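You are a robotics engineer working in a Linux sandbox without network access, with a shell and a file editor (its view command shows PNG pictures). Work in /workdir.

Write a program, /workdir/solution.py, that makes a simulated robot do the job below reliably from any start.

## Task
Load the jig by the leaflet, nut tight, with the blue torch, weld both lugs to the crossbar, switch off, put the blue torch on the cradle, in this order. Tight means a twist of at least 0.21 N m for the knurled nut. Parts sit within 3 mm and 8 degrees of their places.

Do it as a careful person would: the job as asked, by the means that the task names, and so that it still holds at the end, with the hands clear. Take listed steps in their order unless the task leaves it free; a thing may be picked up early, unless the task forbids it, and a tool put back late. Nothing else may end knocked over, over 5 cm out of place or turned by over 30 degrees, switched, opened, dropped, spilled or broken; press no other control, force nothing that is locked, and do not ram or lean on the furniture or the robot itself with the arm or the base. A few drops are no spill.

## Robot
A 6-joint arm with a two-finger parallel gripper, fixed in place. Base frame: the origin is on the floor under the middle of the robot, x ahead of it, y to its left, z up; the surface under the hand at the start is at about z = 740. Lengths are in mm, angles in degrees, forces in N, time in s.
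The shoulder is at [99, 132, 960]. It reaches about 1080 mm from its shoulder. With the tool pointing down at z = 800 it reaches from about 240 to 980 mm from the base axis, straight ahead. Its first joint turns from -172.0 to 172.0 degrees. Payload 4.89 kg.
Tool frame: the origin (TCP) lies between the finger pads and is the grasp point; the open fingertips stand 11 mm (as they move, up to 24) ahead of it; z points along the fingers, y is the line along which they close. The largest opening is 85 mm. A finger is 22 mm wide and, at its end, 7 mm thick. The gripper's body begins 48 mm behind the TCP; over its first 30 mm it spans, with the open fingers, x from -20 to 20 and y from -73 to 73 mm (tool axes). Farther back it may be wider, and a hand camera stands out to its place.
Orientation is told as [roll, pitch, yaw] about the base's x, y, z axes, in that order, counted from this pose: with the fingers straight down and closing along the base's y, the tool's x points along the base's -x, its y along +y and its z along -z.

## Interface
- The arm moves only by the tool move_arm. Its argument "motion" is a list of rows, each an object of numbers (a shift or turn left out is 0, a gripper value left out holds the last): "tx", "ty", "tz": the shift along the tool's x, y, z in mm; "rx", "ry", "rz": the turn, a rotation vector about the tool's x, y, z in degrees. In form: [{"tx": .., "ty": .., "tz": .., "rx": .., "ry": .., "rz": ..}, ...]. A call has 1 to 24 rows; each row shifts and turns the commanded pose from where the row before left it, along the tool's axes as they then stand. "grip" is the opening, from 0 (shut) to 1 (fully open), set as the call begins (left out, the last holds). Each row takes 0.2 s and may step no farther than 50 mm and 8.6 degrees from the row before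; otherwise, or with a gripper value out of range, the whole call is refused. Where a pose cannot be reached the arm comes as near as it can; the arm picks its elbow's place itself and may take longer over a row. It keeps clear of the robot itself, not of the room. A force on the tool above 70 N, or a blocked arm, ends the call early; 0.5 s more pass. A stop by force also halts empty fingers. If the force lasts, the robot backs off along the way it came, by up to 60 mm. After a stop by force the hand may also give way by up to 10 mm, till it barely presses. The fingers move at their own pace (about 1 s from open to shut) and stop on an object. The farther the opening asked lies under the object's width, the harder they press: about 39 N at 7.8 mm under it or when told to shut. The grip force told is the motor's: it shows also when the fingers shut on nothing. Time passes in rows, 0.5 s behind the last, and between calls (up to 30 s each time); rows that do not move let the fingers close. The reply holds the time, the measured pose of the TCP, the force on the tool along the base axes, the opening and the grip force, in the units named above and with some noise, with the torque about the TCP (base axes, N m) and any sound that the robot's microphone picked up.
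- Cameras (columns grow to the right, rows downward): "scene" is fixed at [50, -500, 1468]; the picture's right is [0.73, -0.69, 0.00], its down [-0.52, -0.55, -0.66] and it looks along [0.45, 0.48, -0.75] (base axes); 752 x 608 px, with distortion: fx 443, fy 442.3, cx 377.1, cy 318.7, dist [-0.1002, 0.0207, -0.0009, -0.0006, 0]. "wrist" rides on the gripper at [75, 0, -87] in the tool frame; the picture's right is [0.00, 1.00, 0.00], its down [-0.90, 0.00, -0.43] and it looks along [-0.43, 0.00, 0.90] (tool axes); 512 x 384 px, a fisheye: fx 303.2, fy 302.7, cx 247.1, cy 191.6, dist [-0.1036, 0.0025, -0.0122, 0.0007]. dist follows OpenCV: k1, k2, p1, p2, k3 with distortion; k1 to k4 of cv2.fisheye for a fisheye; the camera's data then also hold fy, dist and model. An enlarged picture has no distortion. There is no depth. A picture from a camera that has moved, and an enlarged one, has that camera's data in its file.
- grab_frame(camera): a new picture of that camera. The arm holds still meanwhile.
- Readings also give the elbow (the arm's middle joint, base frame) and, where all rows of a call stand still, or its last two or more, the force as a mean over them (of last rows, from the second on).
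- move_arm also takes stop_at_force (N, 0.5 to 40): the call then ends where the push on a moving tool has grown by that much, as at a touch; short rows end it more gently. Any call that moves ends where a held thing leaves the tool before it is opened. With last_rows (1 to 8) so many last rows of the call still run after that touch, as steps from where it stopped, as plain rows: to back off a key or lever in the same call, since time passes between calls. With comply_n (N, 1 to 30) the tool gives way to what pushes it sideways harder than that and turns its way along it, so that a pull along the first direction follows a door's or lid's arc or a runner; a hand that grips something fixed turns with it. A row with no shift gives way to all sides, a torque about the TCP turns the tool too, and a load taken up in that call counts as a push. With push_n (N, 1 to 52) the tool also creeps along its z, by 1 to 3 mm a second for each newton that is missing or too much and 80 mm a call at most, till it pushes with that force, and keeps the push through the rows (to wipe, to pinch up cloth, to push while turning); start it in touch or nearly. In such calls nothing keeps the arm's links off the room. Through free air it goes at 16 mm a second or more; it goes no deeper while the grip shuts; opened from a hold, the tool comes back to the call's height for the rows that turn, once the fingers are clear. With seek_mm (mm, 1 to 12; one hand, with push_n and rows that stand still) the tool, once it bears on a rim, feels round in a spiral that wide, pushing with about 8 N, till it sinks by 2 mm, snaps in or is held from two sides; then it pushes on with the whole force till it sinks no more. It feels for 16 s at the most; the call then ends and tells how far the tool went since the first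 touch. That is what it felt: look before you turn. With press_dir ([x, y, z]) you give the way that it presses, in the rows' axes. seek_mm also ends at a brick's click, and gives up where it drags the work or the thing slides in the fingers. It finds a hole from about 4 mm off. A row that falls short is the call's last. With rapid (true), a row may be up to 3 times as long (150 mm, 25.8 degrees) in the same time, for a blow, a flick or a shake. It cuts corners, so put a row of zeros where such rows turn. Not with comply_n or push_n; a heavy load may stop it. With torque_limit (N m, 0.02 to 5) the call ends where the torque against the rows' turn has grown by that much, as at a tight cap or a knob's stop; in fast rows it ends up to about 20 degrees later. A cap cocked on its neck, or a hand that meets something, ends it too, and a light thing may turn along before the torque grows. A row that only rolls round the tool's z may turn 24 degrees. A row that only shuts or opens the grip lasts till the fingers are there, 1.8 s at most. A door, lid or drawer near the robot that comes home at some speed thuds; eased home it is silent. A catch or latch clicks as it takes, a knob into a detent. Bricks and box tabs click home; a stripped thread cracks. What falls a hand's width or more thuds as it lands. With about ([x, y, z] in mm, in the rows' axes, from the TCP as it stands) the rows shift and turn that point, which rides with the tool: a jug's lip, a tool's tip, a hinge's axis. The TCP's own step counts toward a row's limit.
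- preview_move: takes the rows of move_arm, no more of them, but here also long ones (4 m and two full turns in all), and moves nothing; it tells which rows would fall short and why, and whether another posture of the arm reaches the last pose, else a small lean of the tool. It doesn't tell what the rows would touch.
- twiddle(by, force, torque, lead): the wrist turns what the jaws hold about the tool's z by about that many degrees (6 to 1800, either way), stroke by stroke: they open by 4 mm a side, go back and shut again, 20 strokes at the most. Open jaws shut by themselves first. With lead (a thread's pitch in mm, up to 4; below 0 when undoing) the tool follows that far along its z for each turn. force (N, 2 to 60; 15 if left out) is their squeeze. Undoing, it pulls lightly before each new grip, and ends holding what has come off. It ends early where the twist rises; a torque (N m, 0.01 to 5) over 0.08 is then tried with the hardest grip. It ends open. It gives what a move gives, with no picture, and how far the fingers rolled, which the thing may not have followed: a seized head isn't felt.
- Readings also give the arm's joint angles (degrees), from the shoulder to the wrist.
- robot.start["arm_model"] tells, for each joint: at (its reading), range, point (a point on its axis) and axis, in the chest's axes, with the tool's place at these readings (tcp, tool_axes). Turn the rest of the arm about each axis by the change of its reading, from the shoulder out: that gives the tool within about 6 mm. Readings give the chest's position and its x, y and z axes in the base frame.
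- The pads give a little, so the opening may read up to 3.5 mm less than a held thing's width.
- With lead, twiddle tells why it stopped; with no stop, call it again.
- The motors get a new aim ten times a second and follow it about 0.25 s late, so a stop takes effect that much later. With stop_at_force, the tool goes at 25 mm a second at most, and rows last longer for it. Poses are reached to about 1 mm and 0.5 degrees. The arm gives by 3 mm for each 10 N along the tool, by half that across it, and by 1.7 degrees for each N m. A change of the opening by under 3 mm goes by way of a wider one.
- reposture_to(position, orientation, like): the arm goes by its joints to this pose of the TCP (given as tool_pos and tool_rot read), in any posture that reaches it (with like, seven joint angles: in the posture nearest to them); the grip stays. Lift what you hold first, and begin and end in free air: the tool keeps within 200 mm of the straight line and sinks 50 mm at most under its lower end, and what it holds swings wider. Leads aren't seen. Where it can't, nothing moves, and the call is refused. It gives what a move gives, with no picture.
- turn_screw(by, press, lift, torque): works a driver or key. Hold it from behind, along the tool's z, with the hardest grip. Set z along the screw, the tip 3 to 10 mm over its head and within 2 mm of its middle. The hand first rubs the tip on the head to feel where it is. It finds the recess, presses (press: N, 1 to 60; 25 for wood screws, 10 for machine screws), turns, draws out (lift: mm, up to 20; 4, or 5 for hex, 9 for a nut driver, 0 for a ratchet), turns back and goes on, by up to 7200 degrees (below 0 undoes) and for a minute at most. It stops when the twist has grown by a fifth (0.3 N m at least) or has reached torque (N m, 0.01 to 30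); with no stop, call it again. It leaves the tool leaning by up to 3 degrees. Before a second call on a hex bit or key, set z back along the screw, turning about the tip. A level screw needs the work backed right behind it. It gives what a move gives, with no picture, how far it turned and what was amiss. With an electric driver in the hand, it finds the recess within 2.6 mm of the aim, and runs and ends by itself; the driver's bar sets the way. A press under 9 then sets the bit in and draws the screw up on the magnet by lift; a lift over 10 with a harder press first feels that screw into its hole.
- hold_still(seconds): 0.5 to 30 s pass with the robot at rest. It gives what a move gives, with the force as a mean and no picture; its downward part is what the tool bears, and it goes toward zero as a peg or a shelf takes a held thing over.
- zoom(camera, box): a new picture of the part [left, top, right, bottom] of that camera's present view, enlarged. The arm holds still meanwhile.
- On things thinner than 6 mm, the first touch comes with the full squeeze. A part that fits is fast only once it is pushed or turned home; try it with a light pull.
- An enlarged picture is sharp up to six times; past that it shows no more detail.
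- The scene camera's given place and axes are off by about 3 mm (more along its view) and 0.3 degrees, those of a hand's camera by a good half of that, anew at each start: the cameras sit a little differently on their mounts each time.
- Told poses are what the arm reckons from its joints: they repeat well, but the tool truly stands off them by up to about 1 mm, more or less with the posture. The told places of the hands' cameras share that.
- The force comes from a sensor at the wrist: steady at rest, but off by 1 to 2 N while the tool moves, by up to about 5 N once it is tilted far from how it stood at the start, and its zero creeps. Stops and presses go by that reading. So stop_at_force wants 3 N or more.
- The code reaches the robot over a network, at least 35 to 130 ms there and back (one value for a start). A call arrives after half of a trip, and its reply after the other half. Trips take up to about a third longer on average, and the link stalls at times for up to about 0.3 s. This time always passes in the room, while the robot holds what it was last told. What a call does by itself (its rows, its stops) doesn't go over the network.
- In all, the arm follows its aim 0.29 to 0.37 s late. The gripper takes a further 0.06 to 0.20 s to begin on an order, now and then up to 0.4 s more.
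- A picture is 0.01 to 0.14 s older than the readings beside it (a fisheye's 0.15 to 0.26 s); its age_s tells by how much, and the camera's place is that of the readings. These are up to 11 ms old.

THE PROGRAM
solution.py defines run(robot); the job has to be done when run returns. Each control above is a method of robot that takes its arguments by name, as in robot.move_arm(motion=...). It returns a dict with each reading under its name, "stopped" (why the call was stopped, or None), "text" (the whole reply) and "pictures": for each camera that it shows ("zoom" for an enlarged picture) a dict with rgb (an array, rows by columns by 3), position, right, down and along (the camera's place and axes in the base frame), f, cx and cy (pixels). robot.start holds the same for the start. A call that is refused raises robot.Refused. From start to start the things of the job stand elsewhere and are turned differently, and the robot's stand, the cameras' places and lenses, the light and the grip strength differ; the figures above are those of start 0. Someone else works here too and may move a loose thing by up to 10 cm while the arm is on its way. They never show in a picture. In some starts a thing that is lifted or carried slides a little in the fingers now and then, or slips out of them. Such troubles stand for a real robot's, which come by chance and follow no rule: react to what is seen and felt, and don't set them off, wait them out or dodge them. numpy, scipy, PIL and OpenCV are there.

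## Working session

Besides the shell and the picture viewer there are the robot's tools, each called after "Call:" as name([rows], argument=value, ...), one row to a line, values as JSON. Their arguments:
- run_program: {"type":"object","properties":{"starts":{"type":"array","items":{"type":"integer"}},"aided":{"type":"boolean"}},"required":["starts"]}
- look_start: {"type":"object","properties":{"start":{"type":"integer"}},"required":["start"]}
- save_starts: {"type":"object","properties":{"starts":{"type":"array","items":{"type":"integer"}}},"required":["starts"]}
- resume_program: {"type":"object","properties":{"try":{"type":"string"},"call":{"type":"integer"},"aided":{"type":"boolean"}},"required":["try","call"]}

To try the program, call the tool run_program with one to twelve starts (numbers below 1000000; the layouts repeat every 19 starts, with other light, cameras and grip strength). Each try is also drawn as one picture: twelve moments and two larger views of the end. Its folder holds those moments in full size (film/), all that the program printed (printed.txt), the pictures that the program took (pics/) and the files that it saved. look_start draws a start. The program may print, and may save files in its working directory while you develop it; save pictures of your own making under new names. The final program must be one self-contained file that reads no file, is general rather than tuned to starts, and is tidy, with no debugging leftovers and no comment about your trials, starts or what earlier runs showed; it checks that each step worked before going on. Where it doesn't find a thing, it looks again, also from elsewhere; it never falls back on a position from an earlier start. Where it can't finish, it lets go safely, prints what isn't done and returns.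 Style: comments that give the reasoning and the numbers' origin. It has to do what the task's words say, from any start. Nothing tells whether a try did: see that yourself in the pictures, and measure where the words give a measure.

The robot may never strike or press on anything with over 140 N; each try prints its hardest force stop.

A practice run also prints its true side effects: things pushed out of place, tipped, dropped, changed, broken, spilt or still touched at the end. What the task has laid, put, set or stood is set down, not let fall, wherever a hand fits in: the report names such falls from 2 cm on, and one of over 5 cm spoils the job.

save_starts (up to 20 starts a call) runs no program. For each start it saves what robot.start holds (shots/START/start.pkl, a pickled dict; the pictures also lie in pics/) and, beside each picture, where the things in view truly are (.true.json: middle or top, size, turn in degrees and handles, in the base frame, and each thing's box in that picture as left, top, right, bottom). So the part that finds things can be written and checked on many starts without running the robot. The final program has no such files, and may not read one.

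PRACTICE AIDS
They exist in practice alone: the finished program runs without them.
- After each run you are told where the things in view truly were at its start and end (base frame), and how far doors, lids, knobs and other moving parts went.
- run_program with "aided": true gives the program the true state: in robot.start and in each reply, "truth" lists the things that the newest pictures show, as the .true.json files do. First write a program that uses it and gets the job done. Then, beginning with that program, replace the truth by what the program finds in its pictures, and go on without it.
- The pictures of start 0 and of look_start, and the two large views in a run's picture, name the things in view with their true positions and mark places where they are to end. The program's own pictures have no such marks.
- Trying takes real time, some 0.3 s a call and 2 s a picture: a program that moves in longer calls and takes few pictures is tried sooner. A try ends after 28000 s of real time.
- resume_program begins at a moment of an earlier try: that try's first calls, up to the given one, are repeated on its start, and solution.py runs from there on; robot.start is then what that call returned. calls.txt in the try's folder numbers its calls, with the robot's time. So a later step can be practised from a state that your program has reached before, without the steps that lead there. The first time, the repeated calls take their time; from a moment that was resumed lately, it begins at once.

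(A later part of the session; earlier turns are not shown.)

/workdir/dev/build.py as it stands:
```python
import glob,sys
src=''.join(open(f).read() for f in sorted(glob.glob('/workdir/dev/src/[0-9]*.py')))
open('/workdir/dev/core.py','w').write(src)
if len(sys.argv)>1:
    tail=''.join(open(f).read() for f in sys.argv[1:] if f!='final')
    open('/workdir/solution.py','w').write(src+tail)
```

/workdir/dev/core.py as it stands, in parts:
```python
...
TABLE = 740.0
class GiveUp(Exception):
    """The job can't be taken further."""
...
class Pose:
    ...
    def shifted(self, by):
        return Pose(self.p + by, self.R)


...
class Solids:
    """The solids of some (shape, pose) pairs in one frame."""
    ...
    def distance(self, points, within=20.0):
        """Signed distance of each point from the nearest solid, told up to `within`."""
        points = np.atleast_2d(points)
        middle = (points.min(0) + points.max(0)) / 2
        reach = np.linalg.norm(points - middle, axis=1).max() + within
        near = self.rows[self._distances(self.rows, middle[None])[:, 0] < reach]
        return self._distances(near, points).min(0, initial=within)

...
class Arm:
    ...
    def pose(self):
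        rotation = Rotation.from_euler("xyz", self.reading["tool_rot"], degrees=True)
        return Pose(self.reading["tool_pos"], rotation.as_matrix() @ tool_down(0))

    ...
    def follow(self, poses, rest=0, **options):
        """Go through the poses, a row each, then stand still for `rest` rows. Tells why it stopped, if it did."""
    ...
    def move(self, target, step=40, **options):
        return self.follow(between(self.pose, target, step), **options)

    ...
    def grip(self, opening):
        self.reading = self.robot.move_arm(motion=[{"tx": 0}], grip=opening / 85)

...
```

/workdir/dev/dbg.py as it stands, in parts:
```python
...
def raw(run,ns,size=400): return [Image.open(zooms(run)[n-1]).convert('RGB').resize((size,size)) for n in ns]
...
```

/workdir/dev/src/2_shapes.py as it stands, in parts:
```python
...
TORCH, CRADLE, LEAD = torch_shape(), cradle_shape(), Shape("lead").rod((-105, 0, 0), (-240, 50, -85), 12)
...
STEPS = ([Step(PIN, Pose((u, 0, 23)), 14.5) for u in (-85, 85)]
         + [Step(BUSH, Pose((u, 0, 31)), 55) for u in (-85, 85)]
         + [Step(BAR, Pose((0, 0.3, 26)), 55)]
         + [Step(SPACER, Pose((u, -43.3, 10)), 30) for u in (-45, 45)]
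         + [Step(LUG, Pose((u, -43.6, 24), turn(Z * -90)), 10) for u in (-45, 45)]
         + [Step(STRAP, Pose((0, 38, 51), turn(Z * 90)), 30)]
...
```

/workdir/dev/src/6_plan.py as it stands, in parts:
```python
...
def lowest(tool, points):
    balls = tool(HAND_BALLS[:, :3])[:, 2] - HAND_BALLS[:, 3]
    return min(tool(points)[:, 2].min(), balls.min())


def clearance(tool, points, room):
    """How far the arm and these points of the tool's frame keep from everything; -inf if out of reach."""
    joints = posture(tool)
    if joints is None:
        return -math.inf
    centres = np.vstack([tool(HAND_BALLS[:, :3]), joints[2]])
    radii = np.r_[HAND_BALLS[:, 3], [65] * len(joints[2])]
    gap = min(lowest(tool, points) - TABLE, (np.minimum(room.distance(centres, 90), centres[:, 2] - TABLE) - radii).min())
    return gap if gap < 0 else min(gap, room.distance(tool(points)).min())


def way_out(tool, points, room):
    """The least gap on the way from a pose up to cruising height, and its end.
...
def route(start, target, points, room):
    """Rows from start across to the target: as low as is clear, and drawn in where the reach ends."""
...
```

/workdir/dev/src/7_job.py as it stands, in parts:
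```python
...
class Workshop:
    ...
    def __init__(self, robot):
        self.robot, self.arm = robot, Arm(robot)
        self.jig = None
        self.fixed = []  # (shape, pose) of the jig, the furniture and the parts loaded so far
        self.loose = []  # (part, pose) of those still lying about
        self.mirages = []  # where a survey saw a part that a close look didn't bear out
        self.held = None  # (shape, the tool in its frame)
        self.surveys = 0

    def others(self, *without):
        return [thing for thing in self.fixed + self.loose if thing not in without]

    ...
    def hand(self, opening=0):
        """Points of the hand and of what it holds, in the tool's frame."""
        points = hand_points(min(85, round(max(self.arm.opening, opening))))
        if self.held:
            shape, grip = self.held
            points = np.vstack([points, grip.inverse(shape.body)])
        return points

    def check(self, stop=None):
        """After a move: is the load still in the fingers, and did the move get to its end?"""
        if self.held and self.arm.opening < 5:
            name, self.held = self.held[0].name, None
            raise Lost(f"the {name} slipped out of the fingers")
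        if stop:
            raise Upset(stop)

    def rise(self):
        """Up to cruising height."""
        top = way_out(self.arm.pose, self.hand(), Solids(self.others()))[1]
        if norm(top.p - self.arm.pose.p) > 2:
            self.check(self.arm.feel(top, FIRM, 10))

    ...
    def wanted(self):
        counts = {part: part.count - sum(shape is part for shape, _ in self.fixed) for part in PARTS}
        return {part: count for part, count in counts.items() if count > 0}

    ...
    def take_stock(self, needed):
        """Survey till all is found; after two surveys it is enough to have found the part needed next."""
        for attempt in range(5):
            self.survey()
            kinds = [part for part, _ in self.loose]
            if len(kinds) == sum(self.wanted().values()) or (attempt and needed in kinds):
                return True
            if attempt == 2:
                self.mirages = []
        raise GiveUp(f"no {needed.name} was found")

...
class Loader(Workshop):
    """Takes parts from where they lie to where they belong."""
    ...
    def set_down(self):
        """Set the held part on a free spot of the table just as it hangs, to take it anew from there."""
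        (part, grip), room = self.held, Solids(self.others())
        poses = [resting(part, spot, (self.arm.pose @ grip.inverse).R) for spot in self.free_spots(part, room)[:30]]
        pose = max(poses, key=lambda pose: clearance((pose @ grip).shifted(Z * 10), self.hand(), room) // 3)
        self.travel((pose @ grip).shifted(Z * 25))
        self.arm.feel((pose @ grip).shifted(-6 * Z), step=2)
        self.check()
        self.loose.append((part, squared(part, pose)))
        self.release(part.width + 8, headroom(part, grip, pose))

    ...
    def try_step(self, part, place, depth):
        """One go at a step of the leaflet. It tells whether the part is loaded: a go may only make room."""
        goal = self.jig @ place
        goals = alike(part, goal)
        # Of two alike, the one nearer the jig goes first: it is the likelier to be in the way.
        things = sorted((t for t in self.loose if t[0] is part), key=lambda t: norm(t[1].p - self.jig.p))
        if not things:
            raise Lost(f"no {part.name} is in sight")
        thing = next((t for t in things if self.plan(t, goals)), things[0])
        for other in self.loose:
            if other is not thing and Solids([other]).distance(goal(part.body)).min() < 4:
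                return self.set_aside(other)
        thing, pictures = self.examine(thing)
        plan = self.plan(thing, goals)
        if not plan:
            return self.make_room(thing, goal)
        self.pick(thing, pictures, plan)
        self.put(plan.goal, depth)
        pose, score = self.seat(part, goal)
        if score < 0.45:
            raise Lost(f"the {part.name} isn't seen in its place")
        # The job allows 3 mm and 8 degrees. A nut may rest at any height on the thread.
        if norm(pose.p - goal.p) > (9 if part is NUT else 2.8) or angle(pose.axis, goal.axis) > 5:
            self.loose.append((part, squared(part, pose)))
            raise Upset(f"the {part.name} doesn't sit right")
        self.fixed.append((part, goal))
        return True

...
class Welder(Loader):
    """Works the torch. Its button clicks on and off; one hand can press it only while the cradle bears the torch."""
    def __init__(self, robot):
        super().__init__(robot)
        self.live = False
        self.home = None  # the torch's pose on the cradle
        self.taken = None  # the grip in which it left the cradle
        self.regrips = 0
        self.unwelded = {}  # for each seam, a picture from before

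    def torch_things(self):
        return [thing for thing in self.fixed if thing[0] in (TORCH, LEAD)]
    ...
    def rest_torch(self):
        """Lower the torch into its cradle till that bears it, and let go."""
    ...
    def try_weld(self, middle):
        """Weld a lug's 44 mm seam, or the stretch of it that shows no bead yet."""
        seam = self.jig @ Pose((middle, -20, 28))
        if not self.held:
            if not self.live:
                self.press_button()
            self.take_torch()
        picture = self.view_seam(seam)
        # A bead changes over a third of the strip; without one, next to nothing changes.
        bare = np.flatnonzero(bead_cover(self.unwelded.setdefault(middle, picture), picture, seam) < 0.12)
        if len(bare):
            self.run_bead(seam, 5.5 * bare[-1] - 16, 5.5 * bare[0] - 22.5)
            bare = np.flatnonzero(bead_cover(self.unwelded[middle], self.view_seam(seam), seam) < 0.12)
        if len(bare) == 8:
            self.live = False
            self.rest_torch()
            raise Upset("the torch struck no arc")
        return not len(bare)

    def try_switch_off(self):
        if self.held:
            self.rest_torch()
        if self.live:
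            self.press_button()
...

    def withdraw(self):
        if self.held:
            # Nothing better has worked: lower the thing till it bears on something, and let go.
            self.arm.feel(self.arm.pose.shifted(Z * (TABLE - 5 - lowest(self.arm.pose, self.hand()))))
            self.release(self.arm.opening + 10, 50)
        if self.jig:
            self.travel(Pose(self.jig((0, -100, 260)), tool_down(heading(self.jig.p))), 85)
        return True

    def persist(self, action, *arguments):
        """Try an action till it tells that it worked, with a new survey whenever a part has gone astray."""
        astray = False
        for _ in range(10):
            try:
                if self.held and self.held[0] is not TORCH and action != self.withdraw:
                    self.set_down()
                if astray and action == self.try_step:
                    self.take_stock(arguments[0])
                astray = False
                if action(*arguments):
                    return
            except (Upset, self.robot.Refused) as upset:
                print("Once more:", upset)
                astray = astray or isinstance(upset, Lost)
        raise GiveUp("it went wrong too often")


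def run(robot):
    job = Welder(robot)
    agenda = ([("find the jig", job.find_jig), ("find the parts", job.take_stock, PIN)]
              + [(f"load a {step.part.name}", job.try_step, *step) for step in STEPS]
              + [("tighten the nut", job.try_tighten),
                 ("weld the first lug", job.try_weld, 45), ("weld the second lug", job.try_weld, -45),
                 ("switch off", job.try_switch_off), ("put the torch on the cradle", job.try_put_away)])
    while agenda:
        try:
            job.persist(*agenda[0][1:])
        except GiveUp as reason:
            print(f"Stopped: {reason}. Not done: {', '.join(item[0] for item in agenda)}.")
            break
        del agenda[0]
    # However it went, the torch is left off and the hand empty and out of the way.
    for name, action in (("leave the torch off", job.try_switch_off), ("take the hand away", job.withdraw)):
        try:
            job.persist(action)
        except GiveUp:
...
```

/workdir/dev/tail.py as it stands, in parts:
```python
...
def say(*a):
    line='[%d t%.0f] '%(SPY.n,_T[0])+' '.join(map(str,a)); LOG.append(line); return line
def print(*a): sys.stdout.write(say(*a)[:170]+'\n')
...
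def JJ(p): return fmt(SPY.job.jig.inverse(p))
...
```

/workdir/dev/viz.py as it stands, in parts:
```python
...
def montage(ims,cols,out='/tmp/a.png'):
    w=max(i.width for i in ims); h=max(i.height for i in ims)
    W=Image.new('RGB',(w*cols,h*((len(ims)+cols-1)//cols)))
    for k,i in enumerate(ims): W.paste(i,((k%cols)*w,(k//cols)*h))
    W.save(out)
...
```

```bash
cd /workdir && python3 - <<'E'
f='/workdir/dev/src/7_job.py'; s=open(f).read()
def rep(a,b):
    global s
    assert s.count(a)==1,(s.count(a),a)
    s=s.replace(a,b)
rep('''        self.surveys = 0

''','''        self.surveys = 0
        self.stale = True  # whether the loose parts have to be looked for before the next step

''')
rep('''            if len(kinds) == sum(self.wanted().values()) or (attempt and needed in kinds):
                return True
''','''            if len(kinds) == sum(self.wanted().values()) or (attempt and needed in kinds):
                self.stale = False
                return
''')
rep('''        pose = max(poses, key=lambda pose: clearance((pose @ grip).shifted(Z * 10), self.hand(), room) // 3)
''','''        pose = max(poses, key=lambda pose: min(6, clearance((pose @ grip).shifted(Z * 10), self.hand(), room)))
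''')
rep('''        goal = self.jig @ place
''','''        if self.held:
            self.set_down()
        if self.stale:
            self.take_stock(part)
        goal = self.jig @ place
''')
rep('''        self.unwelded = {}  # for each seam, a picture from before
''','''        self.unwelded = {}  # for each seam, a picture from before
        self.gaps = collections.Counter()  # for each seam, how many passes in a row left a gap
''')
rep('''        return not len(bare)

    def try_switch_off(self):
        if self.held:
            self.rest_torch()
''','''        self.gaps[middle] = self.gaps[middle] + 1 if len(bare) else 0
        return self.gaps[middle] in (0, 3)  # yet more passes might burn through the tube

    def try_switch_off(self):
        if self.held and self.held[0] is TORCH:
            self.rest_torch()
''')
rep('''    def withdraw(self):
        if self.held:
            # Nothing better has worked: lower the thing till it bears on something, and let go.
''','''    def try_empty_hand(self):
        if self.held and self.held[0] is not TORCH:
            self.set_down()
        return self.try_switch_off()

    def withdraw(self):
        if self.held:
            # Nothing better has worked: lower the thing till it bears on something, and let go.
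''')
rep(s[s.index('    def persist('):],'''    def persist(self, action, *arguments):
        """Try an action till it tells that it worked."""
        for _ in range(10):
            try:
                if action(*arguments):
                    return
            except (Upset, self.robot.Refused) as upset:
                print("Once more:", upset)
                self.stale |= isinstance(upset, Lost)
        raise GiveUp("it went wrong too often")


def run(robot):
    job = Welder(robot)
    agenda = ([("find the jig", job.find_jig)]
              + [(f"load a {step.part.name}", job.try_step, *step) for step in STEPS]
              + [("tighten the nut", job.try_tighten),
                 ("weld the first lug", job.try_weld, 45), ("weld the second lug", job.try_weld, -45),
                 ("switch off", job.try_switch_off), ("put the torch on the cradle", job.try_put_away)])
    # However the job goes, the torch is left off and the hand empty and out of the way.
    closing = [("set down the load and leave the torch off", job.try_empty_hand), ("take the hand away", job.withdraw)]
    undone = []
    for item in agenda + closing:
        name, action, *arguments = item
        if undone and item not in closing:
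            undone.append(name)
            continue
        try:
            job.persist(action, *arguments)
        except GiveUp as reason:
            print(f"Can't {name}: {reason}.")
            undone.append(name)
    if any(job.gaps.values()):
        undone.append("close a gap in a bead")
    print(f"Not done: {', '.join(undone)}." if undone else "The job is done.")
''')
open(f,'w').write(s)
f='/workdir/dev/src/6_plan.py'; s=open(f).read()
rep('''    gap = min(lowest(tool, points) - TABLE, (np.minimum(room.distance(centres, 90), centres[:, 2] - TABLE) - radii).min())
''','''    gaps = np.minimum(room.distance(centres, 90), centres[:, 2] - TABLE) - radii
    gap = min(lowest(tool, points) - TABLE, gaps.min())
''')
open(f,'w').write(s)
E
cat > dev/drop.py <<'E'

# ===== practice only: let parts go in mid-air to exercise the recovery
import random
_put=Loader.put; DROPPED=collections.Counter(); RNG=random.Random()
def put(j,goal,depth):
    part=j.held[0]
    if not DROPPED: RNG.seed(round(float(j.jig.p[0]*1000)))
    DROPPED['n']+=1
    if depth and DROPPED[part]<1 and RNG.random()<.75:
        DROPPED[part]+=1
        mode=RNG.random()
        if mode<.65:
            up=RNG.uniform(20,70); j.arm.move(j.arm.pose.shifted(Z*up),10); say('DROP',part.name,'up %.0f'%up)
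        else:
            j.rise(); room,points=Solids(j.others()),j.hand()
            top=way_out((goal@j.held[1]).shifted(Z*(depth+5)),points,room)[1]; rows=route(j.arm.pose,top,points,room)
            k=RNG.randint(1,len(rows)); j.arm.follow(rows[:k]); say('DROP',part.name,'row %d/%d'%(k,len(rows)),JJ(j.arm.pose.p))
        j.arm.grip(part.width+10); j.arm.grip(0); j.check()
    return _put(j,goal,depth)
Loader.put=put
E
python3 dev/build.py dev/tail.py; python3 -c "import solution"
```

```text
(no output)
```

Call:
run_program(starts=[42,44,45,46,47,48,49,51,58,60], aided=true)

```text
start 42: the program ran to its end; ended at 856 s after 379 calls; force stops 0; side effects: none; picture: runs/013_start42/film.png
truly, at the start (base frame, mm): crossbar middle [677.0, -301.0, 760.0], turned -130.0 degrees; locating pin middle [815.0, -332.0, 777.0], turned -43.0 degrees; pivot bush middle [864.0, -217.0, 777.0], turned 137.0 degrees; copper spacer middle [236.0, -503.0, 750.0], turned -91.0 degrees; lug plate middle [267.0, -588.0, 763.0], turned -134.0 degrees; locating pin middle [517.0, -364.0, 793.0], turned -148.0 degrees; pivot bush middle [822.0, -141.0, 777.0], turned 171.0 degrees; copper spacer middle [469.0, -549.0, 750.0], turned -144.0 degrees; lug plate middle [212.0, -646.0, 763.0], turned -134.0 degrees; clamp strap middle [787.0, -251.0, 764.0], turned -135.0 degrees; knurled nut middle [960.0, -158.0, 748.0], turned 164.0 degrees; blue torch middle [478.0, -738.0, 807.0], turned -135.0 degrees; cradle top [460.0, -757.0, 819.0], turned -135.0 degrees; blue pin board middle [756.0, -170.0, 754.0], turned -135.0 degrees
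truly, at the end (base frame, mm): crossbar middle [544.0, -373.0, 782.0], turned -135.0 degrees; locating pin middle [604.0, -435.0, 779.0], turned -59.0 degrees; pivot bush middle [484.0, -314.0, 787.0], turned 120.0 degrees; lug plate middle [481.0, -374.0, 780.0], turned -135.0 degrees; locating pin middle [484.0, -314.0, 779.0], turned 167.0 degrees; pivot bush middle [604.0, -434.0, 787.0], turned 126.0 degrees; lug plate middle [545.0, -437.0, 780.0], turned -135.0 degrees; clamp strap middle [570.0, -348.0, 807.0], turned -135.0 degrees; knurled nut middle [571.0, -348.0, 820.0], turned 146.0 degrees; blue torch middle [478.0, -738.0, 807.0], turned -135.0 degrees; cradle top [460.0, -757.0, 819.0], turned -135.0 degrees; red torch button middle [491.0, -724.0, 856.0], slid to -0.0 (shut 0.0, open 4.0); blue lug board middle [283.0, -571.0, 752.0], turned -134.0 degrees
truly, parts that move: red torch button slides from 0 (shut) to 4 (open) mm: -0 at the start, -0 to 4 on the way, -0 at the end
[379 t856] The job is done.

start 44: the program ran to its end; ended at 827 s after 380 calls; force stops 0; side effects: none; picture: runs/013_start44/film.png
truly, at the start (base frame, mm): crossbar middle [595.0, -219.0, 760.0], turned 46.0 degrees; locating pin middle [524.0, -370.0, 793.0], turned 13.0 degrees; pivot bush middle [858.0, -260.0, 765.0], turned -151.0 degrees; copper spacer middle [158.0, -663.0, 750.0], turned 145.0 degrees; lug plate middle [309.0, -518.0, 763.0], turned -135.0 degrees; locating pin middle [885.0, -66.0, 777.0], turned 33.0 degrees; pivot bush middle [738.0, -127.0, 777.0], turned 35.0 degrees; copper spacer middle [444.0, -542.0, 750.0], turned 74.0 degrees; lug plate middle [253.0, -575.0, 763.0], turned -135.0 degrees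; clamp strap middle [757.0, -179.0, 764.0], turned -132.0 degrees; knurled nut middle [885.0, -170.0, 748.0], turned -129.0 degrees; blue torch middle [443.0, -703.0, 807.0], turned -135.0 degrees; cradle top [424.0, -721.0, 819.0], turned -135.0 degrees; blue lug board middle [326.0, -501.0, 752.0], turned -135.0 degrees
truly, at the end (base frame, mm): crossbar middle [509.0, -339.0, 782.0], turned 45.0 degrees; locating pin middle [449.0, -279.0, 779.0], turned -33.0 degrees; pivot bush middle [569.0, -399.0, 787.0], turned -167.0 degrees; copper spacer middle [510.0, -402.0, 766.0], turned -170.0 degrees; lug plate middle [447.0, -339.0, 780.0], turned -135.0 degrees; locating pin middle [569.0, -399.0, 779.0], turned -11.0 degrees; pivot bush middle [449.0, -279.0, 787.0], turned -9.0 degrees; copper spacer middle [447.0, -338.0, 766.0], turned -30.0 degrees; lug plate middle [510.0, -402.0, 780.0], turned -135.0 degrees; clamp strap middle [535.0, -313.0, 807.0], turned -135.0 degrees; knurled nut middle [536.0, -313.0, 820.0], turned -87.0 degrees; blue torch middle [444.0, -703.0, 807.0], turned -135.0 degrees; cradle top [424.0, -721.0, 819.0], turned -135.0 degrees; blue lug board middle [326.0, -501.0, 752.0], turned -135.0 degrees; red torch button middle [457.0, -689.0, 856.0], slid to -0.0 (shut 0.0, open 4.0)
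truly, parts that move: red torch button slides from 0 (shut) to 4 (open) mm: -0 at the start, -0 to 4 on the way, -0 at the end
[380 t827] The job is done.

start 45: the program ran to its end; ended at 1007 s after 471 calls; force stops 0; side effects: none; picture: runs/013_start45/film.png
truly, at the start (base frame, mm): crossbar middle [130.0, 589.0, 760.0], turned 135.0 degrees; locating pin middle [127.0, 905.0, 777.0], turned -124.0 degrees; pivot bush middle [122.0, 460.0, 765.0], turned -92.0 degrees; copper spacer middle [543.0, 383.0, 750.0], turned -136.0 degrees; lug plate middle [507.0, 319.0, 763.0], turned -71.0 degrees; locating pin middle [86.0, 694.0, 789.0], turned -109.0 degrees; pivot bush middle [19.0, 552.0, 765.0], turned -175.0 degrees; copper spacer middle [412.0, 612.0, 750.0], turned 102.0 degrees; lug plate middle [533.0, 243.0, 763.0], turned -71.0 degrees; clamp strap middle [153.0, 773.0, 764.0], turned -58.0 degrees; knurled nut middle [141.0, 850.0, 760.0], turned 23.0 degrees; blue torch middle [632.0, 443.0, 807.0], turned -45.0 degrees; cradle top [651.0, 424.0, 819.0], turned -45.0 degrees; red torch button middle [618.0, 457.0, 856.0], slid to -0.0 (shut 0.0, open 4.0); blue lug board middle [500.0, 341.0, 752.0], turned -71.0 degrees; blue torch lead middle [830.0, 299.0, 764.0]
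truly, at the end (base frame, mm): crossbar middle [268.0, 509.0, 782.0], turned 135.0 degrees; locating pin middle [329.0, 569.0, 779.0], turned 175.0 degrees; pivot bush middle [208.0, 449.0, 787.0], turned -78.0 degrees; copper spacer middle [331.0, 510.0, 766.0], turned -16.0 degrees; lug plate middle [268.0, 447.0, 780.0], turned -45.0 degrees; locating pin middle [208.0, 449.0, 779.0], turned -136.0 degrees; pivot bush middle [329.0, 569.0, 787.0], turned 140.0 degrees; copper spacer middle [267.0, 447.0, 766.0], turned 177.0 degrees; lug plate middle [332.0, 510.0, 780.0], turned -45.0 degrees; clamp strap middle [241.0, 536.0, 807.0], turned -45.0 degrees; knurled nut middle [242.0, 536.0, 820.0], turned -72.0 degrees; blue torch middle [632.0, 443.0, 807.0], turned -45.0 degrees; cradle top [651.0, 424.0, 819.0], turned -45.0 degrees; red torch button middle [618.0, 456.0, 856.0], slid to -0.0 (shut 0.0, open 4.0); blue lug board middle [500.0, 341.0, 752.0], turned -71.0 degrees
truly, parts that move: red torch button slides from 0 (shut) to 4 (open) mm: -0 at the start, -0 to 4 on the way, -0 at the end
[130 t234] Once more: the crossbar has been moved
[183 t332] Once more: the fingers met something on the way to the spacer
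[194 t351] Once more: the fingers met something on the way to the spacer
[205 t369] Once more: the fingers met something on the way to the spacer
[216 t388] Once more: the fingers met something on the way to the spacer
[227 t407] Once more: the fingers met something on the way to the spacer
[238 t425] Once more: the fingers met something on the way to the spacer
[471 t1007] The job is done.

start 46: the program ran to its end; ended at 858 s after 380 calls; force stops 0; side effects: none; picture: runs/013_start46/film.png
truly, at the start (base frame, mm): crossbar middle [693.0, 289.0, 760.0], turned -95.0 degrees; locating pin middle [659.0, 149.0, 793.0], turned -14.0 degrees; pivot bush middle [503.0, 444.0, 777.0], turned -177.0 degrees; copper spacer middle [602.0, -56.0, 750.0], turned 36.0 degrees; lug plate middle [541.0, -149.0, 763.0], turned -91.0 degrees; locating pin middle [451.0, 356.0, 777.0], turned -78.0 degrees; pivot bush middle [551.0, 494.0, 777.0], turned -2.0 degrees; copper spacer middle [634.0, -213.0, 750.0], turned 35.0 degrees; lug plate middle [540.0, -229.0, 763.0], turned -91.0 degrees; clamp strap middle [696.0, 428.0, 764.0], turned -84.0 degrees; knurled nut middle [722.0, 554.0, 760.0], turned -67.0 degrees; blue torch middle [810.0, -184.0, 807.0], turned -90.0 degrees; cradle top [810.0, -210.0, 819.0], turned -90.0 degrees; blue pin board middle [612.0, 455.0, 754.0], turned -84.0 degrees
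truly, at the end (base frame, mm): crossbar middle [599.0, 121.0, 782.0], turned -90.0 degrees; locating pin middle [515.0, 120.0, 779.0], turned -44.0 degrees; pivot bush middle [515.0, 121.0, 787.0], turned 152.0 degrees; copper spacer middle [555.0, 77.0, 766.0], turned -54.0 degrees; lug plate middle [555.0, 76.0, 780.0], turned -90.0 degrees; locating pin middle [685.0, 120.0, 779.0], turned -108.0 degrees; pivot bush middle [685.0, 121.0, 787.0], turned -32.0 degrees; copper spacer middle [645.0, 77.0, 766.0], turned 35.0 degrees; lug plate middle [645.0, 76.0, 780.0], turned -90.0 degrees; clamp strap middle [600.0, 159.0, 807.0], turned 90.0 degrees; knurled nut middle [600.0, 158.0, 820.0], turned -157.0 degrees; blue torch middle [810.0, -183.0, 807.0], turned -90.0 degrees; cradle top [810.0, -210.0, 819.0], turned -90.0 degrees; blue lug board middle [541.0, -126.0, 752.0], turned -91.0 degrees; red torch button middle [810.0, -164.0, 856.0], slid to -0.0 (shut 0.0, open 4.0)
truly, parts that move: red torch button slides from 0 (shut) to 4 (open) mm: -0 at the start, -0 to 4 on the way, -0 at the end
[380 t858] The job is done.

start 47: the program ran to its end; ended at 899 s after 408 calls; force stops 0; side effects: none; picture: runs/013_start47/film.png
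truly, at the start (base frame, mm): crossbar middle [657.0, -333.0, 760.0], turned -140.0 degrees; locating pin middle [479.0, -409.0, 793.0], turned -78.0 degrees; pivot bush middle [799.0, -462.0, 765.0], turned -159.0 degrees; copper spacer middle [168.0, -731.0, 750.0], turned -80.0 degrees; lug plate middle [298.0, -760.0, 763.0], turned -154.0 degrees; locating pin middle [948.0, -236.0, 777.0], turned -145.0 degrees; pivot bush middle [851.0, -308.0, 750.0], turned -139.0 degrees; copper spacer middle [523.0, -655.0, 750.0], turned 90.0 degrees; lug plate middle [226.0, -795.0, 763.0], turned -154.0 degrees; clamp strap middle [774.0, -285.0, 764.0], turned -136.0 degrees; knurled nut middle [844.0, -411.0, 748.0], turned 61.0 degrees; blue torch middle [478.0, -809.0, 807.0], turned -135.0 degrees; cradle top [460.0, -827.0, 819.0], turned -135.0 degrees
truly, at the end (base frame, mm): crossbar middle [545.0, -445.0, 782.0], turned -135.0 degrees; locating pin middle [484.0, -385.0, 779.0], turned -108.0 degrees; pivot bush middle [485.0, -385.0, 787.0], turned 171.0 degrees; lug plate middle [482.0, -445.0, 780.0], turned -135.0 degrees; locating pin middle [605.0, -506.0, 779.0], turned -176.0 degrees; pivot bush middle [605.0, -505.0, 787.0], turned 170.0 degrees; lug plate middle [546.0, -508.0, 780.0], turned -135.0 degrees; clamp strap middle [572.0, -419.0, 807.0], turned -135.0 degrees; knurled nut middle [571.0, -419.0, 820.0], turned 119.0 degrees; blue torch middle [479.0, -809.0, 807.0], turned -135.0 degrees; cradle top [460.0, -827.0, 819.0], turned -135.0 degrees; red torch button middle [493.0, -795.0, 855.0], slid to -0.0 (shut 0.0, open 4.0); blue lug board middle [318.0, -750.0, 752.0], turned -154.0 degrees
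truly, parts that move: red torch button slides from 0 (shut) to 4 (open) mm: -0 at the start, -0 to 4 on the way, -0 at the end
[35 t70] Once more: the bush has been moved
[408 t899] The job is done.

start 48: the program ran to its end; ended at 601 s after 342 calls; force stops 0; side effects: none; picture: runs/013_start48/film.png
truly, at the start (base frame, mm): crossbar middle [587.0, -120.0, 760.0], turned -135.0 degrees; locating pin middle [808.0, -164.0, 777.0], turned -154.0 degrees; pivot bush middle [496.0, -106.0, 765.0], turned 88.0 degrees; copper spacer middle [506.0, -465.0, 750.0], turned 137.0 degrees; lug plate middle [271.0, -521.0, 763.0], turned -119.0 degrees; locating pin middle [700.0, 65.0, 789.0], turned -130.0 degrees; pivot bush middle [769.0, -209.0, 765.0], turned -74.0 degrees; copper spacer middle [583.0, -376.0, 750.0], turned -157.0 degrees; lug plate middle [232.0, -591.0, 763.0], turned -119.0 degrees; clamp strap middle [734.0, -103.0, 764.0], turned -131.0 degrees; knurled nut middle [889.0, -9.0, 748.0], turned 178.0 degrees; blue torch middle [408.0, -596.0, 807.0], turned -135.0 degrees; cradle top [389.0, -615.0, 819.0], turned -135.0 degrees; blue pin board middle [696.0, -24.0, 754.0], turned -131.0 degrees
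truly, at the end (base frame, mm): crossbar middle [474.0, -232.0, 782.0], turned -135.0 degrees; locating pin middle [413.0, -173.0, 779.0], turned -176.0 degrees; pivot bush middle [414.0, -173.0, 787.0], turned 148.0 degrees; copper spacer middle [506.0, -465.0, 750.0], turned 137.0 degrees; lug plate middle [271.0, -521.0, 763.0], turned -119.0 degrees; locating pin middle [534.0, -293.0, 779.0], turned -145.0 degrees; pivot bush middle [534.0, -293.0, 787.0], turned -90.0 degrees; copper spacer middle [583.0, -376.0, 750.0], turned -157.0 degrees; lug plate middle [232.0, -591.0, 763.0], turned -119.0 degrees; clamp strap middle [734.0, -103.0, 764.0], turned -131.0 degrees; knurled nut middle [889.0, -9.0, 748.0], turned 178.0 degrees; blue torch middle [408.0, -596.0, 807.0], turned -135.0 degrees; cradle top [389.0, -615.0, 819.0], turned -135.0 degrees; red torch button middle [422.0, -582.0, 856.0], slid to -0.0 (shut 0.0, open 4.0); blue lug board middle [282.0, -500.0, 752.0], turned -119.0 degrees
truly, parts that move: red torch button slides from 0 (shut) to 4 (open) mm: -0 at the start, -0 to -0 on the way, -0 at the end
[105 t184] Once more: the pin won't go to its place
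[241 t424] Once more: the fingers met something on the way to the spacer
[252 t444] Once more: the fingers met something on the way to the spacer
[263 t463] Once more: the fingers met something on the way to the spacer
[274 t482] Once more: the fingers met something on the way to the spacer
[285 t501] Once more: the fingers met something on the way to the spacer
[296 t520] Once more: the fingers met something on the way to the spacer
[307 t539] Once more: the fingers met something on the way to the spacer
[318 t558] Once more: the fingers met something on the way to the spacer
[329 t577] Once more: the fingers met something on the way to the spacer
[340 t596] Once more: the fingers met something on the way to the spacer
[340 t596] Can't load a spacer: it went wrong too often.
[342 t601] Not done: load a spacer, load a spacer, load a lug, load a lug, load a strap, load a nut, tighten the nut, weld the first lug, weld the second lug, switch off,

start 49: the program ran to its end; ended at 906 s after 408 calls; force stops 0; side effects: none; picture: runs/013_start49/film.png
truly, at the start (base frame, mm): crossbar middle [489.0, -193.0, 760.0], turned -133.0 degrees; locating pin middle [578.0, -66.0, 789.0], turned -141.0 degrees; pivot bush middle [714.0, -9.0, 777.0], turned 105.0 degrees; copper spacer middle [386.0, -438.0, 750.0], turned -129.0 degrees; lug plate middle [122.0, -478.0, 763.0], turned -131.0 degrees; locating pin middle [677.0, -296.0, 777.0], turned 119.0 degrees; pivot bush middle [346.0, -155.0, 765.0], turned 66.0 degrees; copper spacer middle [295.0, -453.0, 750.0], turned -127.0 degrees; lug plate middle [69.0, -538.0, 763.0], turned -131.0 degrees; clamp strap middle [699.0, -116.0, 764.0], turned -123.0 degrees; knurled nut middle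 [764.0, -215.0, 748.0], turned 40.0 degrees; blue torch middle [337.0, -667.0, 807.0], turned -135.0 degrees; cradle top [318.0, -686.0, 819.0], turned -135.0 degrees; red torch button middle [351.0, -653.0, 856.0], slid to -0.0 (shut 0.0, open 4.0)
truly, at the end (base frame, mm): crossbar middle [403.0, -303.0, 782.0], turned -135.0 degrees; locating pin middle [463.0, -364.0, 779.0], turned 158.0 degrees; pivot bush middle [463.0, -363.0, 787.0], turned 105.0 degrees; copper spacer middle [341.0, -302.0, 766.0], turned 51.0 degrees; lug plate middle [340.0, -303.0, 780.0], turned -135.0 degrees; locating pin middle [343.0, -243.0, 779.0], turned 61.0 degrees; pivot bush middle [343.0, -243.0, 787.0], turned 47.0 degrees; copper spacer middle [405.0, -366.0, 766.0], turned -113.0 degrees; lug plate middle [404.0, -366.0, 780.0], turned -135.0 degrees; clamp strap middle [430.0, -278.0, 807.0], turned -135.0 degrees; knurled nut middle [430.0, -277.0, 820.0], turned -58.0 degrees; blue torch middle [338.0, -667.0, 807.0], turned -135.0 degrees; cradle top [318.0, -686.0, 819.0], turned -135.0 degrees; red torch button middle [352.0, -653.0, 856.0], slid to -0.0 (shut 0.0, open 4.0); blue lug board middle [137.0, -461.0, 752.0], turned -131.0 degrees
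truly, parts that move: red torch button slides from 0 (shut) to 4 (open) mm: -0 at the start, -0 to 4 on the way, -0 at the end
[275 t500] Once more: the nut has been moved
[408 t906] The job is done.

start 51: the program ran to its end; ended at 899 s after 407 calls; force stops 0; side effects: none; picture: runs/013_start51/film.png
truly, at the start (base frame, mm): crossbar middle [341.0, 591.0, 760.0], turned -43.0 degrees; locating pin middle [470.0, 453.0, 793.0], turned 156.0 degrees; pivot bush middle [302.0, 838.0, 765.0], turned -72.0 degrees; copper spacer middle [656.0, 59.0, 755.0], turned 11.0 degrees; lug plate middle [638.0, 171.0, 763.0], turned -53.0 degrees; locating pin middle [217.0, 872.0, 777.0], turned -119.0 degrees; pivot bush middle [257.0, 756.0, 777.0], turned -124.0 degrees; copper spacer middle [731.0, 308.0, 750.0], turned -71.0 degrees; lug plate middle [687.0, 108.0, 763.0], turned -53.0 degrees; clamp strap middle [322.0, 743.0, 764.0], turned -44.0 degrees; knurled nut middle [387.0, 793.0, 748.0], turned 59.0 degrees; blue torch middle [809.0, 408.0, 807.0], turned -45.0 degrees; cradle top [827.0, 389.0, 819.0], turned -45.0 degrees
truly, at the end (base frame, mm): crossbar middle [446.0, 475.0, 782.0], turned -45.0 degrees; locating pin middle [385.0, 413.0, 779.0], turned 125.0 degrees; pivot bush middle [506.0, 534.0, 787.0], turned -89.0 degrees; copper spacer middle [508.0, 475.0, 766.0], turned -67.0 degrees; lug plate middle [445.0, 411.0, 780.0], turned -45.0 degrees; locating pin middle [505.0, 534.0, 779.0], turned -163.0 degrees; pivot bush middle [386.0, 414.0, 787.0], turned 177.0 degrees; copper spacer middle [444.0, 411.0, 766.0], turned -117.0 degrees; lug plate middle [508.0, 474.0, 780.0], turned -45.0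 degrees; clamp strap middle [418.0, 500.0, 807.0], turned -45.0 degrees; knurled nut middle [419.0, 501.0, 820.0], turned 118.0 degrees; blue torch middle [809.0, 408.0, 807.0], turned -45.0 degrees; cradle top [827.0, 389.0, 819.0], turned -45.0 degrees; red torch button middle [795.0, 421.0, 856.0], slid to -0.0 (shut 0.0, open 4.0); blue lug board middle [624.0, 190.0, 752.0], turned -53.0 degrees
truly, parts that move: red torch button slides from 0 (shut) to 4 (open) mm: -0 at the start, -0 to 4 on the way, -0 at the end
[130 t232] Once more: the crossbar has been moved
[407 t899] The job is done.

start 58: the program ran to its end; ended at 840 s after 380 calls; force stops 0; side effects: none; picture: runs/013_start58/film.png
truly, at the start (base frame, mm): crossbar middle [567.0, 217.0, 760.0], turned -96.0 degrees; locating pin middle [641.0, 117.0, 793.0], turned 122.0 degrees; pivot bush middle [746.0, 299.0, 765.0], turned 41.0 degrees; copper spacer middle [477.0, -203.0, 750.0], turned -31.0 degrees; lug plate middle [531.0, -249.0, 763.0], turned -99.0 degrees; locating pin middle [448.0, 317.0, 777.0], turned 49.0 degrees; pivot bush middle [462.0, 108.0, 765.0], turned 19.0 degrees; copper spacer middle [631.0, -333.0, 750.0], turned 64.0 degrees; lug plate middle [518.0, -327.0, 763.0], turned -99.0 degrees; clamp strap middle [680.0, 345.0, 764.0], turned -90.0 degrees; knurled nut middle [796.0, 353.0, 748.0], turned 23.0 degrees; blue torch middle [810.0, -234.0, 807.0], turned -90.0 degrees; cradle top [810.0, -260.0, 819.0], turned -90.0 degrees; blue pin board middle [600.0, 380.0, 754.0], turned -90.0 degrees; leaflet middle [956.0, 216.0, 873.0], turned -94.0 degrees
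truly, at the end (base frame, mm): crossbar middle [600.0, 71.0, 782.0], turned -90.0 degrees; locating pin middle [515.0, 70.0, 779.0], turned 91.0 degrees; pivot bush middle [685.0, 71.0, 787.0], turned 44.0 degrees; copper spacer middle [555.0, 27.0, 766.0], turned -106.0 degrees; lug plate middle [555.0, 26.0, 780.0], turned -90.0 degrees; locating pin middle [685.0, 70.0, 779.0], turned 49.0 degrees; pivot bush middle [515.0, 71.0, 787.0], turned -12.0 degrees; copper spacer middle [645.0, 27.0, 766.0], turned 95.0 degrees; lug plate middle [645.0, 26.0, 780.0], turned -90.0 degrees; clamp strap middle [600.0, 107.0, 807.0], turned -90.0 degrees; knurled nut middle [600.0, 108.0, 820.0], turned 80.0 degrees; blue torch middle [810.0, -233.0, 807.0], turned -90.0 degrees; cradle top [810.0, -260.0, 819.0], turned -90.0 degrees; red torch button middle [810.0, -214.0, 856.0], slid to -0.0 (shut 0.0, open 4.0); blue lug board middle [535.0, -226.0, 752.0], turned -99.0 degrees
truly, parts that move: red torch button slides from 0 (shut) to 4 (open) mm: -0 at the start, -0 to 4 on the way, -0 at the end
[380 t840] The job is done.

start 60: the program ran to its end; ended at 898 s after 381 calls; force stops 0; side effects: none; picture: runs/013_start60/film.png
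truly, at the start (base frame, mm): crossbar middle [544.0, -173.0, 760.0], turned -137.0 degrees; locating pin middle [695.0, -320.0, 777.0], turned 91.0 degrees; pivot bush middle [631.0, 20.0, 750.0], turned -136.0 degrees; copper spacer middle [143.0, -477.0, 756.0], turned 18.0 degrees; lug plate middle [226.0, -503.0, 763.0], turned -160.0 degrees; locating pin middle [508.0, -328.0, 793.0], turned -16.0 degrees; pivot bush middle [849.0, -83.0, 765.0], turned -36.0 degrees; copper spacer middle [324.0, -304.0, 750.0], turned -164.0 degrees; lug plate middle [151.0, -531.0, 763.0], turned -160.0 degrees; clamp strap middle [736.0, -202.0, 764.0], turned -138.0 degrees; knurled nut middle [827.0, -224.0, 748.0], turned -122.0 degrees; blue torch middle [408.0, -667.0, 807.0], turned -135.0 degrees; cradle top [389.0, -686.0, 819.0], turned -135.0 degrees; blue pin board middle [708.0, -120.0, 754.0], turned -138.0 degrees
truly, at the end (base frame, mm): crossbar middle [474.0, -304.0, 782.0], turned -135.0 degrees; locating pin middle [534.0, -364.0, 779.0], turned 106.0 degrees; pivot bush middle [414.0, -243.0, 787.0], turned -80.0 degrees; copper spacer middle [475.0, -366.0, 766.0], turned -47.0 degrees; lug plate middle [411.0, -303.0, 780.0], turned -136.0 degrees; locating pin middle [414.0, -244.0, 779.0], turned -76.0 degrees; pivot bush middle [534.0, -364.0, 787.0], turned -21.0 degrees; copper spacer middle [411.0, -303.0, 766.0], turned 15.0 degrees; lug plate middle [474.0, -367.0, 780.0], turned -135.0 degrees; clamp strap middle [500.0, -277.0, 807.0], turned -135.0 degrees; knurled nut middle [501.0, -277.0, 820.0], turned -109.0 degrees; blue torch middle [407.0, -668.0, 807.0], turned -135.0 degrees; cradle top [389.0, -686.0, 819.0], turned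 -135.0 degrees; red torch button middle [421.0, -654.0, 856.0], slid to -0.0 (shut 0.0, open 4.0); blue lug board middle [248.0, -495.0, 752.0], turned -160.0 degrees
truly, parts that move: red torch button slides from 0 (shut) to 4 (open) mm: -0 at the start, -0 to 4 on the way, -0 at the end
[381 t898] The job is done.
```

```bash
cd /workdir && for s in 48:241 45:183; do n=${s#*:}; grep -B14 "^\[$n t.*Once" runs/013_start${s%:*}/log.txt | cut -c1-200 | sed 's/T\[[^]]*\]//'; done; grep -E "exam spacer|plan spacer" runs/013_start45/log.txt | tail -8; grep survey runs/013_start4[58]/log.txt | cut -c1-400
```

```text
[231 t408] seat crossbar [-0.3 0.4 -0.2] [-0.4 0.1 -0.1] 0.82
[231 t408] == try_step spacer
  #232 t411 move 8 {'grip': 1.0} J[211.1 33.9 135.2] rot[0.0 -4.9 -60.0] F[-0.1 -0.2 -0.6]  op85.3 g0  
  #233 zoom z50
  #234 t413 move 6 {'grip': 1.0} J[177.2 -91.2 135.3] rot[0.0 -4.9 -60.0] F[0.8 0.8 0.1]  op85.3 g0  
  #235 zoom z51
[235 t413] exam spacer [178.3 -23.6 -6.4] tilt 0 0.95
[235 t413] plan spacer c0.1 lean 0>0 op44 [0.0 0.0 17.4] to [-45.0 -43.3 10.0]
  #236 t416 move 4 {'grip': 0.52} J[177.8 -23.2 99.6] rot[-0.3 -0.3 -60.0] F[0.0 -0.8 -0.1]  op44.1 g0  
  #237 t420 move 9 {'stop_at_force': 6} J[178.4 -23.8 35.2] rot[0.0  0.2 -60.0] F[0.4 0.1 -0.2]  op44.1 g0  
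  #238 zoom z52
  #239 t421 move 1  J[178.4 -23.6 34.1] rot[0.0  0.2 -60.0] F[0.3 0.3 0.0]  op44.1 g0  
  #240 t423 move 6 {'stop_at_force': 6} J[179.7 -22.6 13.4] rot[-0.1  0.1 -60.0] F[1.1 0.4 -0.7]  op43.7 g0 stopped in row 6: the force on the tool changed by as much as was asked;
  #241 t424 move 5 {'stop_at_force': 15} J[178.9 -23.3 38.2] rot[-0.1  0.1 -60.0] F[0.3 0.0 -0.6]  op44.1 g0  
[241 t424] Once more: the fingers met something on the way to the spacer
[173 t316] seat crossbar [-1.1 -0.6 0.8] [0.0 0.0 0.1] 0.83
[173 t316] == try_step spacer
  #174 t319 move 8 {'grip': 1.0} J[173.7 38.5 135.0] rot[0.0 -5.2 59.9] F[-0.1 -0.4 -0.3]  op85.3 g0  
  #175 zoom z57
  #176 t321 move 6 {'grip': 1.0} J[207.5 -87.0 134.0] rot[0.0 -5.1 59.9] F[0.1 -0.3 -0.3]  op85.3 g0  
  #177 zoom z58
[177 t321] exam spacer [174.1 -28.8 -6.0] tilt 0 0.96
[177 t321] plan spacer c0.2 lean 0>0 op44 [0.0 0.0 17.4] to [-45.0 -43.3 10.0]
  #178 t323 move 4 {'grip': 0.52} J[173.3 -28.5 99.9] rot[-0.1 0.0 60.3] F[0.5 -1.1 -0.7]  op44.4 g0  
  #179 t327 move 9 {'stop_at_force': 6} J[174.4 -29.3 35.9] rot[-0.1 0.0 60.3] F[-0.4 0.1 0.1]  op44.4 g0  
  #180 zoom z59
  #181 t328 move 1  J[174.2 -28.4 34.8] rot[-0.1 0.5 59.7] F[0.0 -0.9 -0.7]  op44.4 g0  
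  #182 t330 move 6 {'stop_at_force': 6} J[175.6 -27.7 18.5] rot[-0.1 0.5 59.8] F[-0.4 0.1 -0.3]  op44.4 g0 stopped in row 6: the force on the tool changed by as much as was asked;
  #183 t332 move 5 {'stop_at_force': 15} J[175.5 -28.3 42.5] rot[-0.1 0.5 59.8] F[0.0 -0.5 -0.6]  op44.4 g0  
[183 t332] Once more: the fingers met something on the way to the spacer
[221 t395] exam spacer [174.1 -28.6 -6.0] tilt 0 0.97
[221 t395] plan spacer c0.2 lean 0>0 op44 [0.0 0.0 17.4] to [-45.0 -43.3 10.0]
[232 t414] exam spacer [174.1 -28.5 -6.0] tilt 0 0.96
[232 t414] plan spacer c0.2 lean 0>0 op44 [0.0 0.0 17.4] to [-45.0 -43.3 10.0]
[243 t433] exam spacer [174.2 -28.4 -6.0] tilt 0 0.96
[243 t433] plan spacer c0.2 lean 0>0 op44 [0.0 0.0 17.4] to [-45.0 -43.3 10.0]
[267 t478] exam spacer [106.1 -283.2  -6.0] tilt 0 0.94
[267 t478] plan spacer c0.7 lean 7>7 op44 [3.1 0.0 20.7] to [45.0 -43.3 10.0]
runs/013_start45/log.txt:[28 t42] survey 6 spa[174 -29 -7] cro[-42 154  4] spa[106 -283  -7] str[105 269  6] bus[-139  69  8] bus[-147 207  8] pin[1 260 34] lug[-0 -375  6] lug[35 -303  6] nut[150 332  5] pin[179 381 20]
runs/013_start45/log.txt:[149 t262] survey 10 spa[106 -283  -7] spa[174 -29 -6] cro[44 170  4] lug[35 -303  6] lug[-0 -375  7] str[104 269  8] nut[150 332  4]
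runs/013_start48/log.txt:[28 t43] survey 7 spa[178 -24 -6] spa[187 -141  -6] cro[0 160  4] bus[-74 105  8] bus[192 226  8] pin[187 285 19] pin[-50 371 33] str[92 276  6] lug[81 -424  6] lug[59 -347  6] nut[135 452 -9]
```

```bash
cd /workdir && cat > /tmp/v14.py <<'E'
import sys; sys.path.insert(0,'/workdir/dev')
from dbg import *
montage(raw('013_start48',[50,51,52],420)+raw('013_start45',[57,58,59],420),3)
E
OMP_NUM_THREADS=1 python3 /tmp/v14.py
```

```text
(no output)
```

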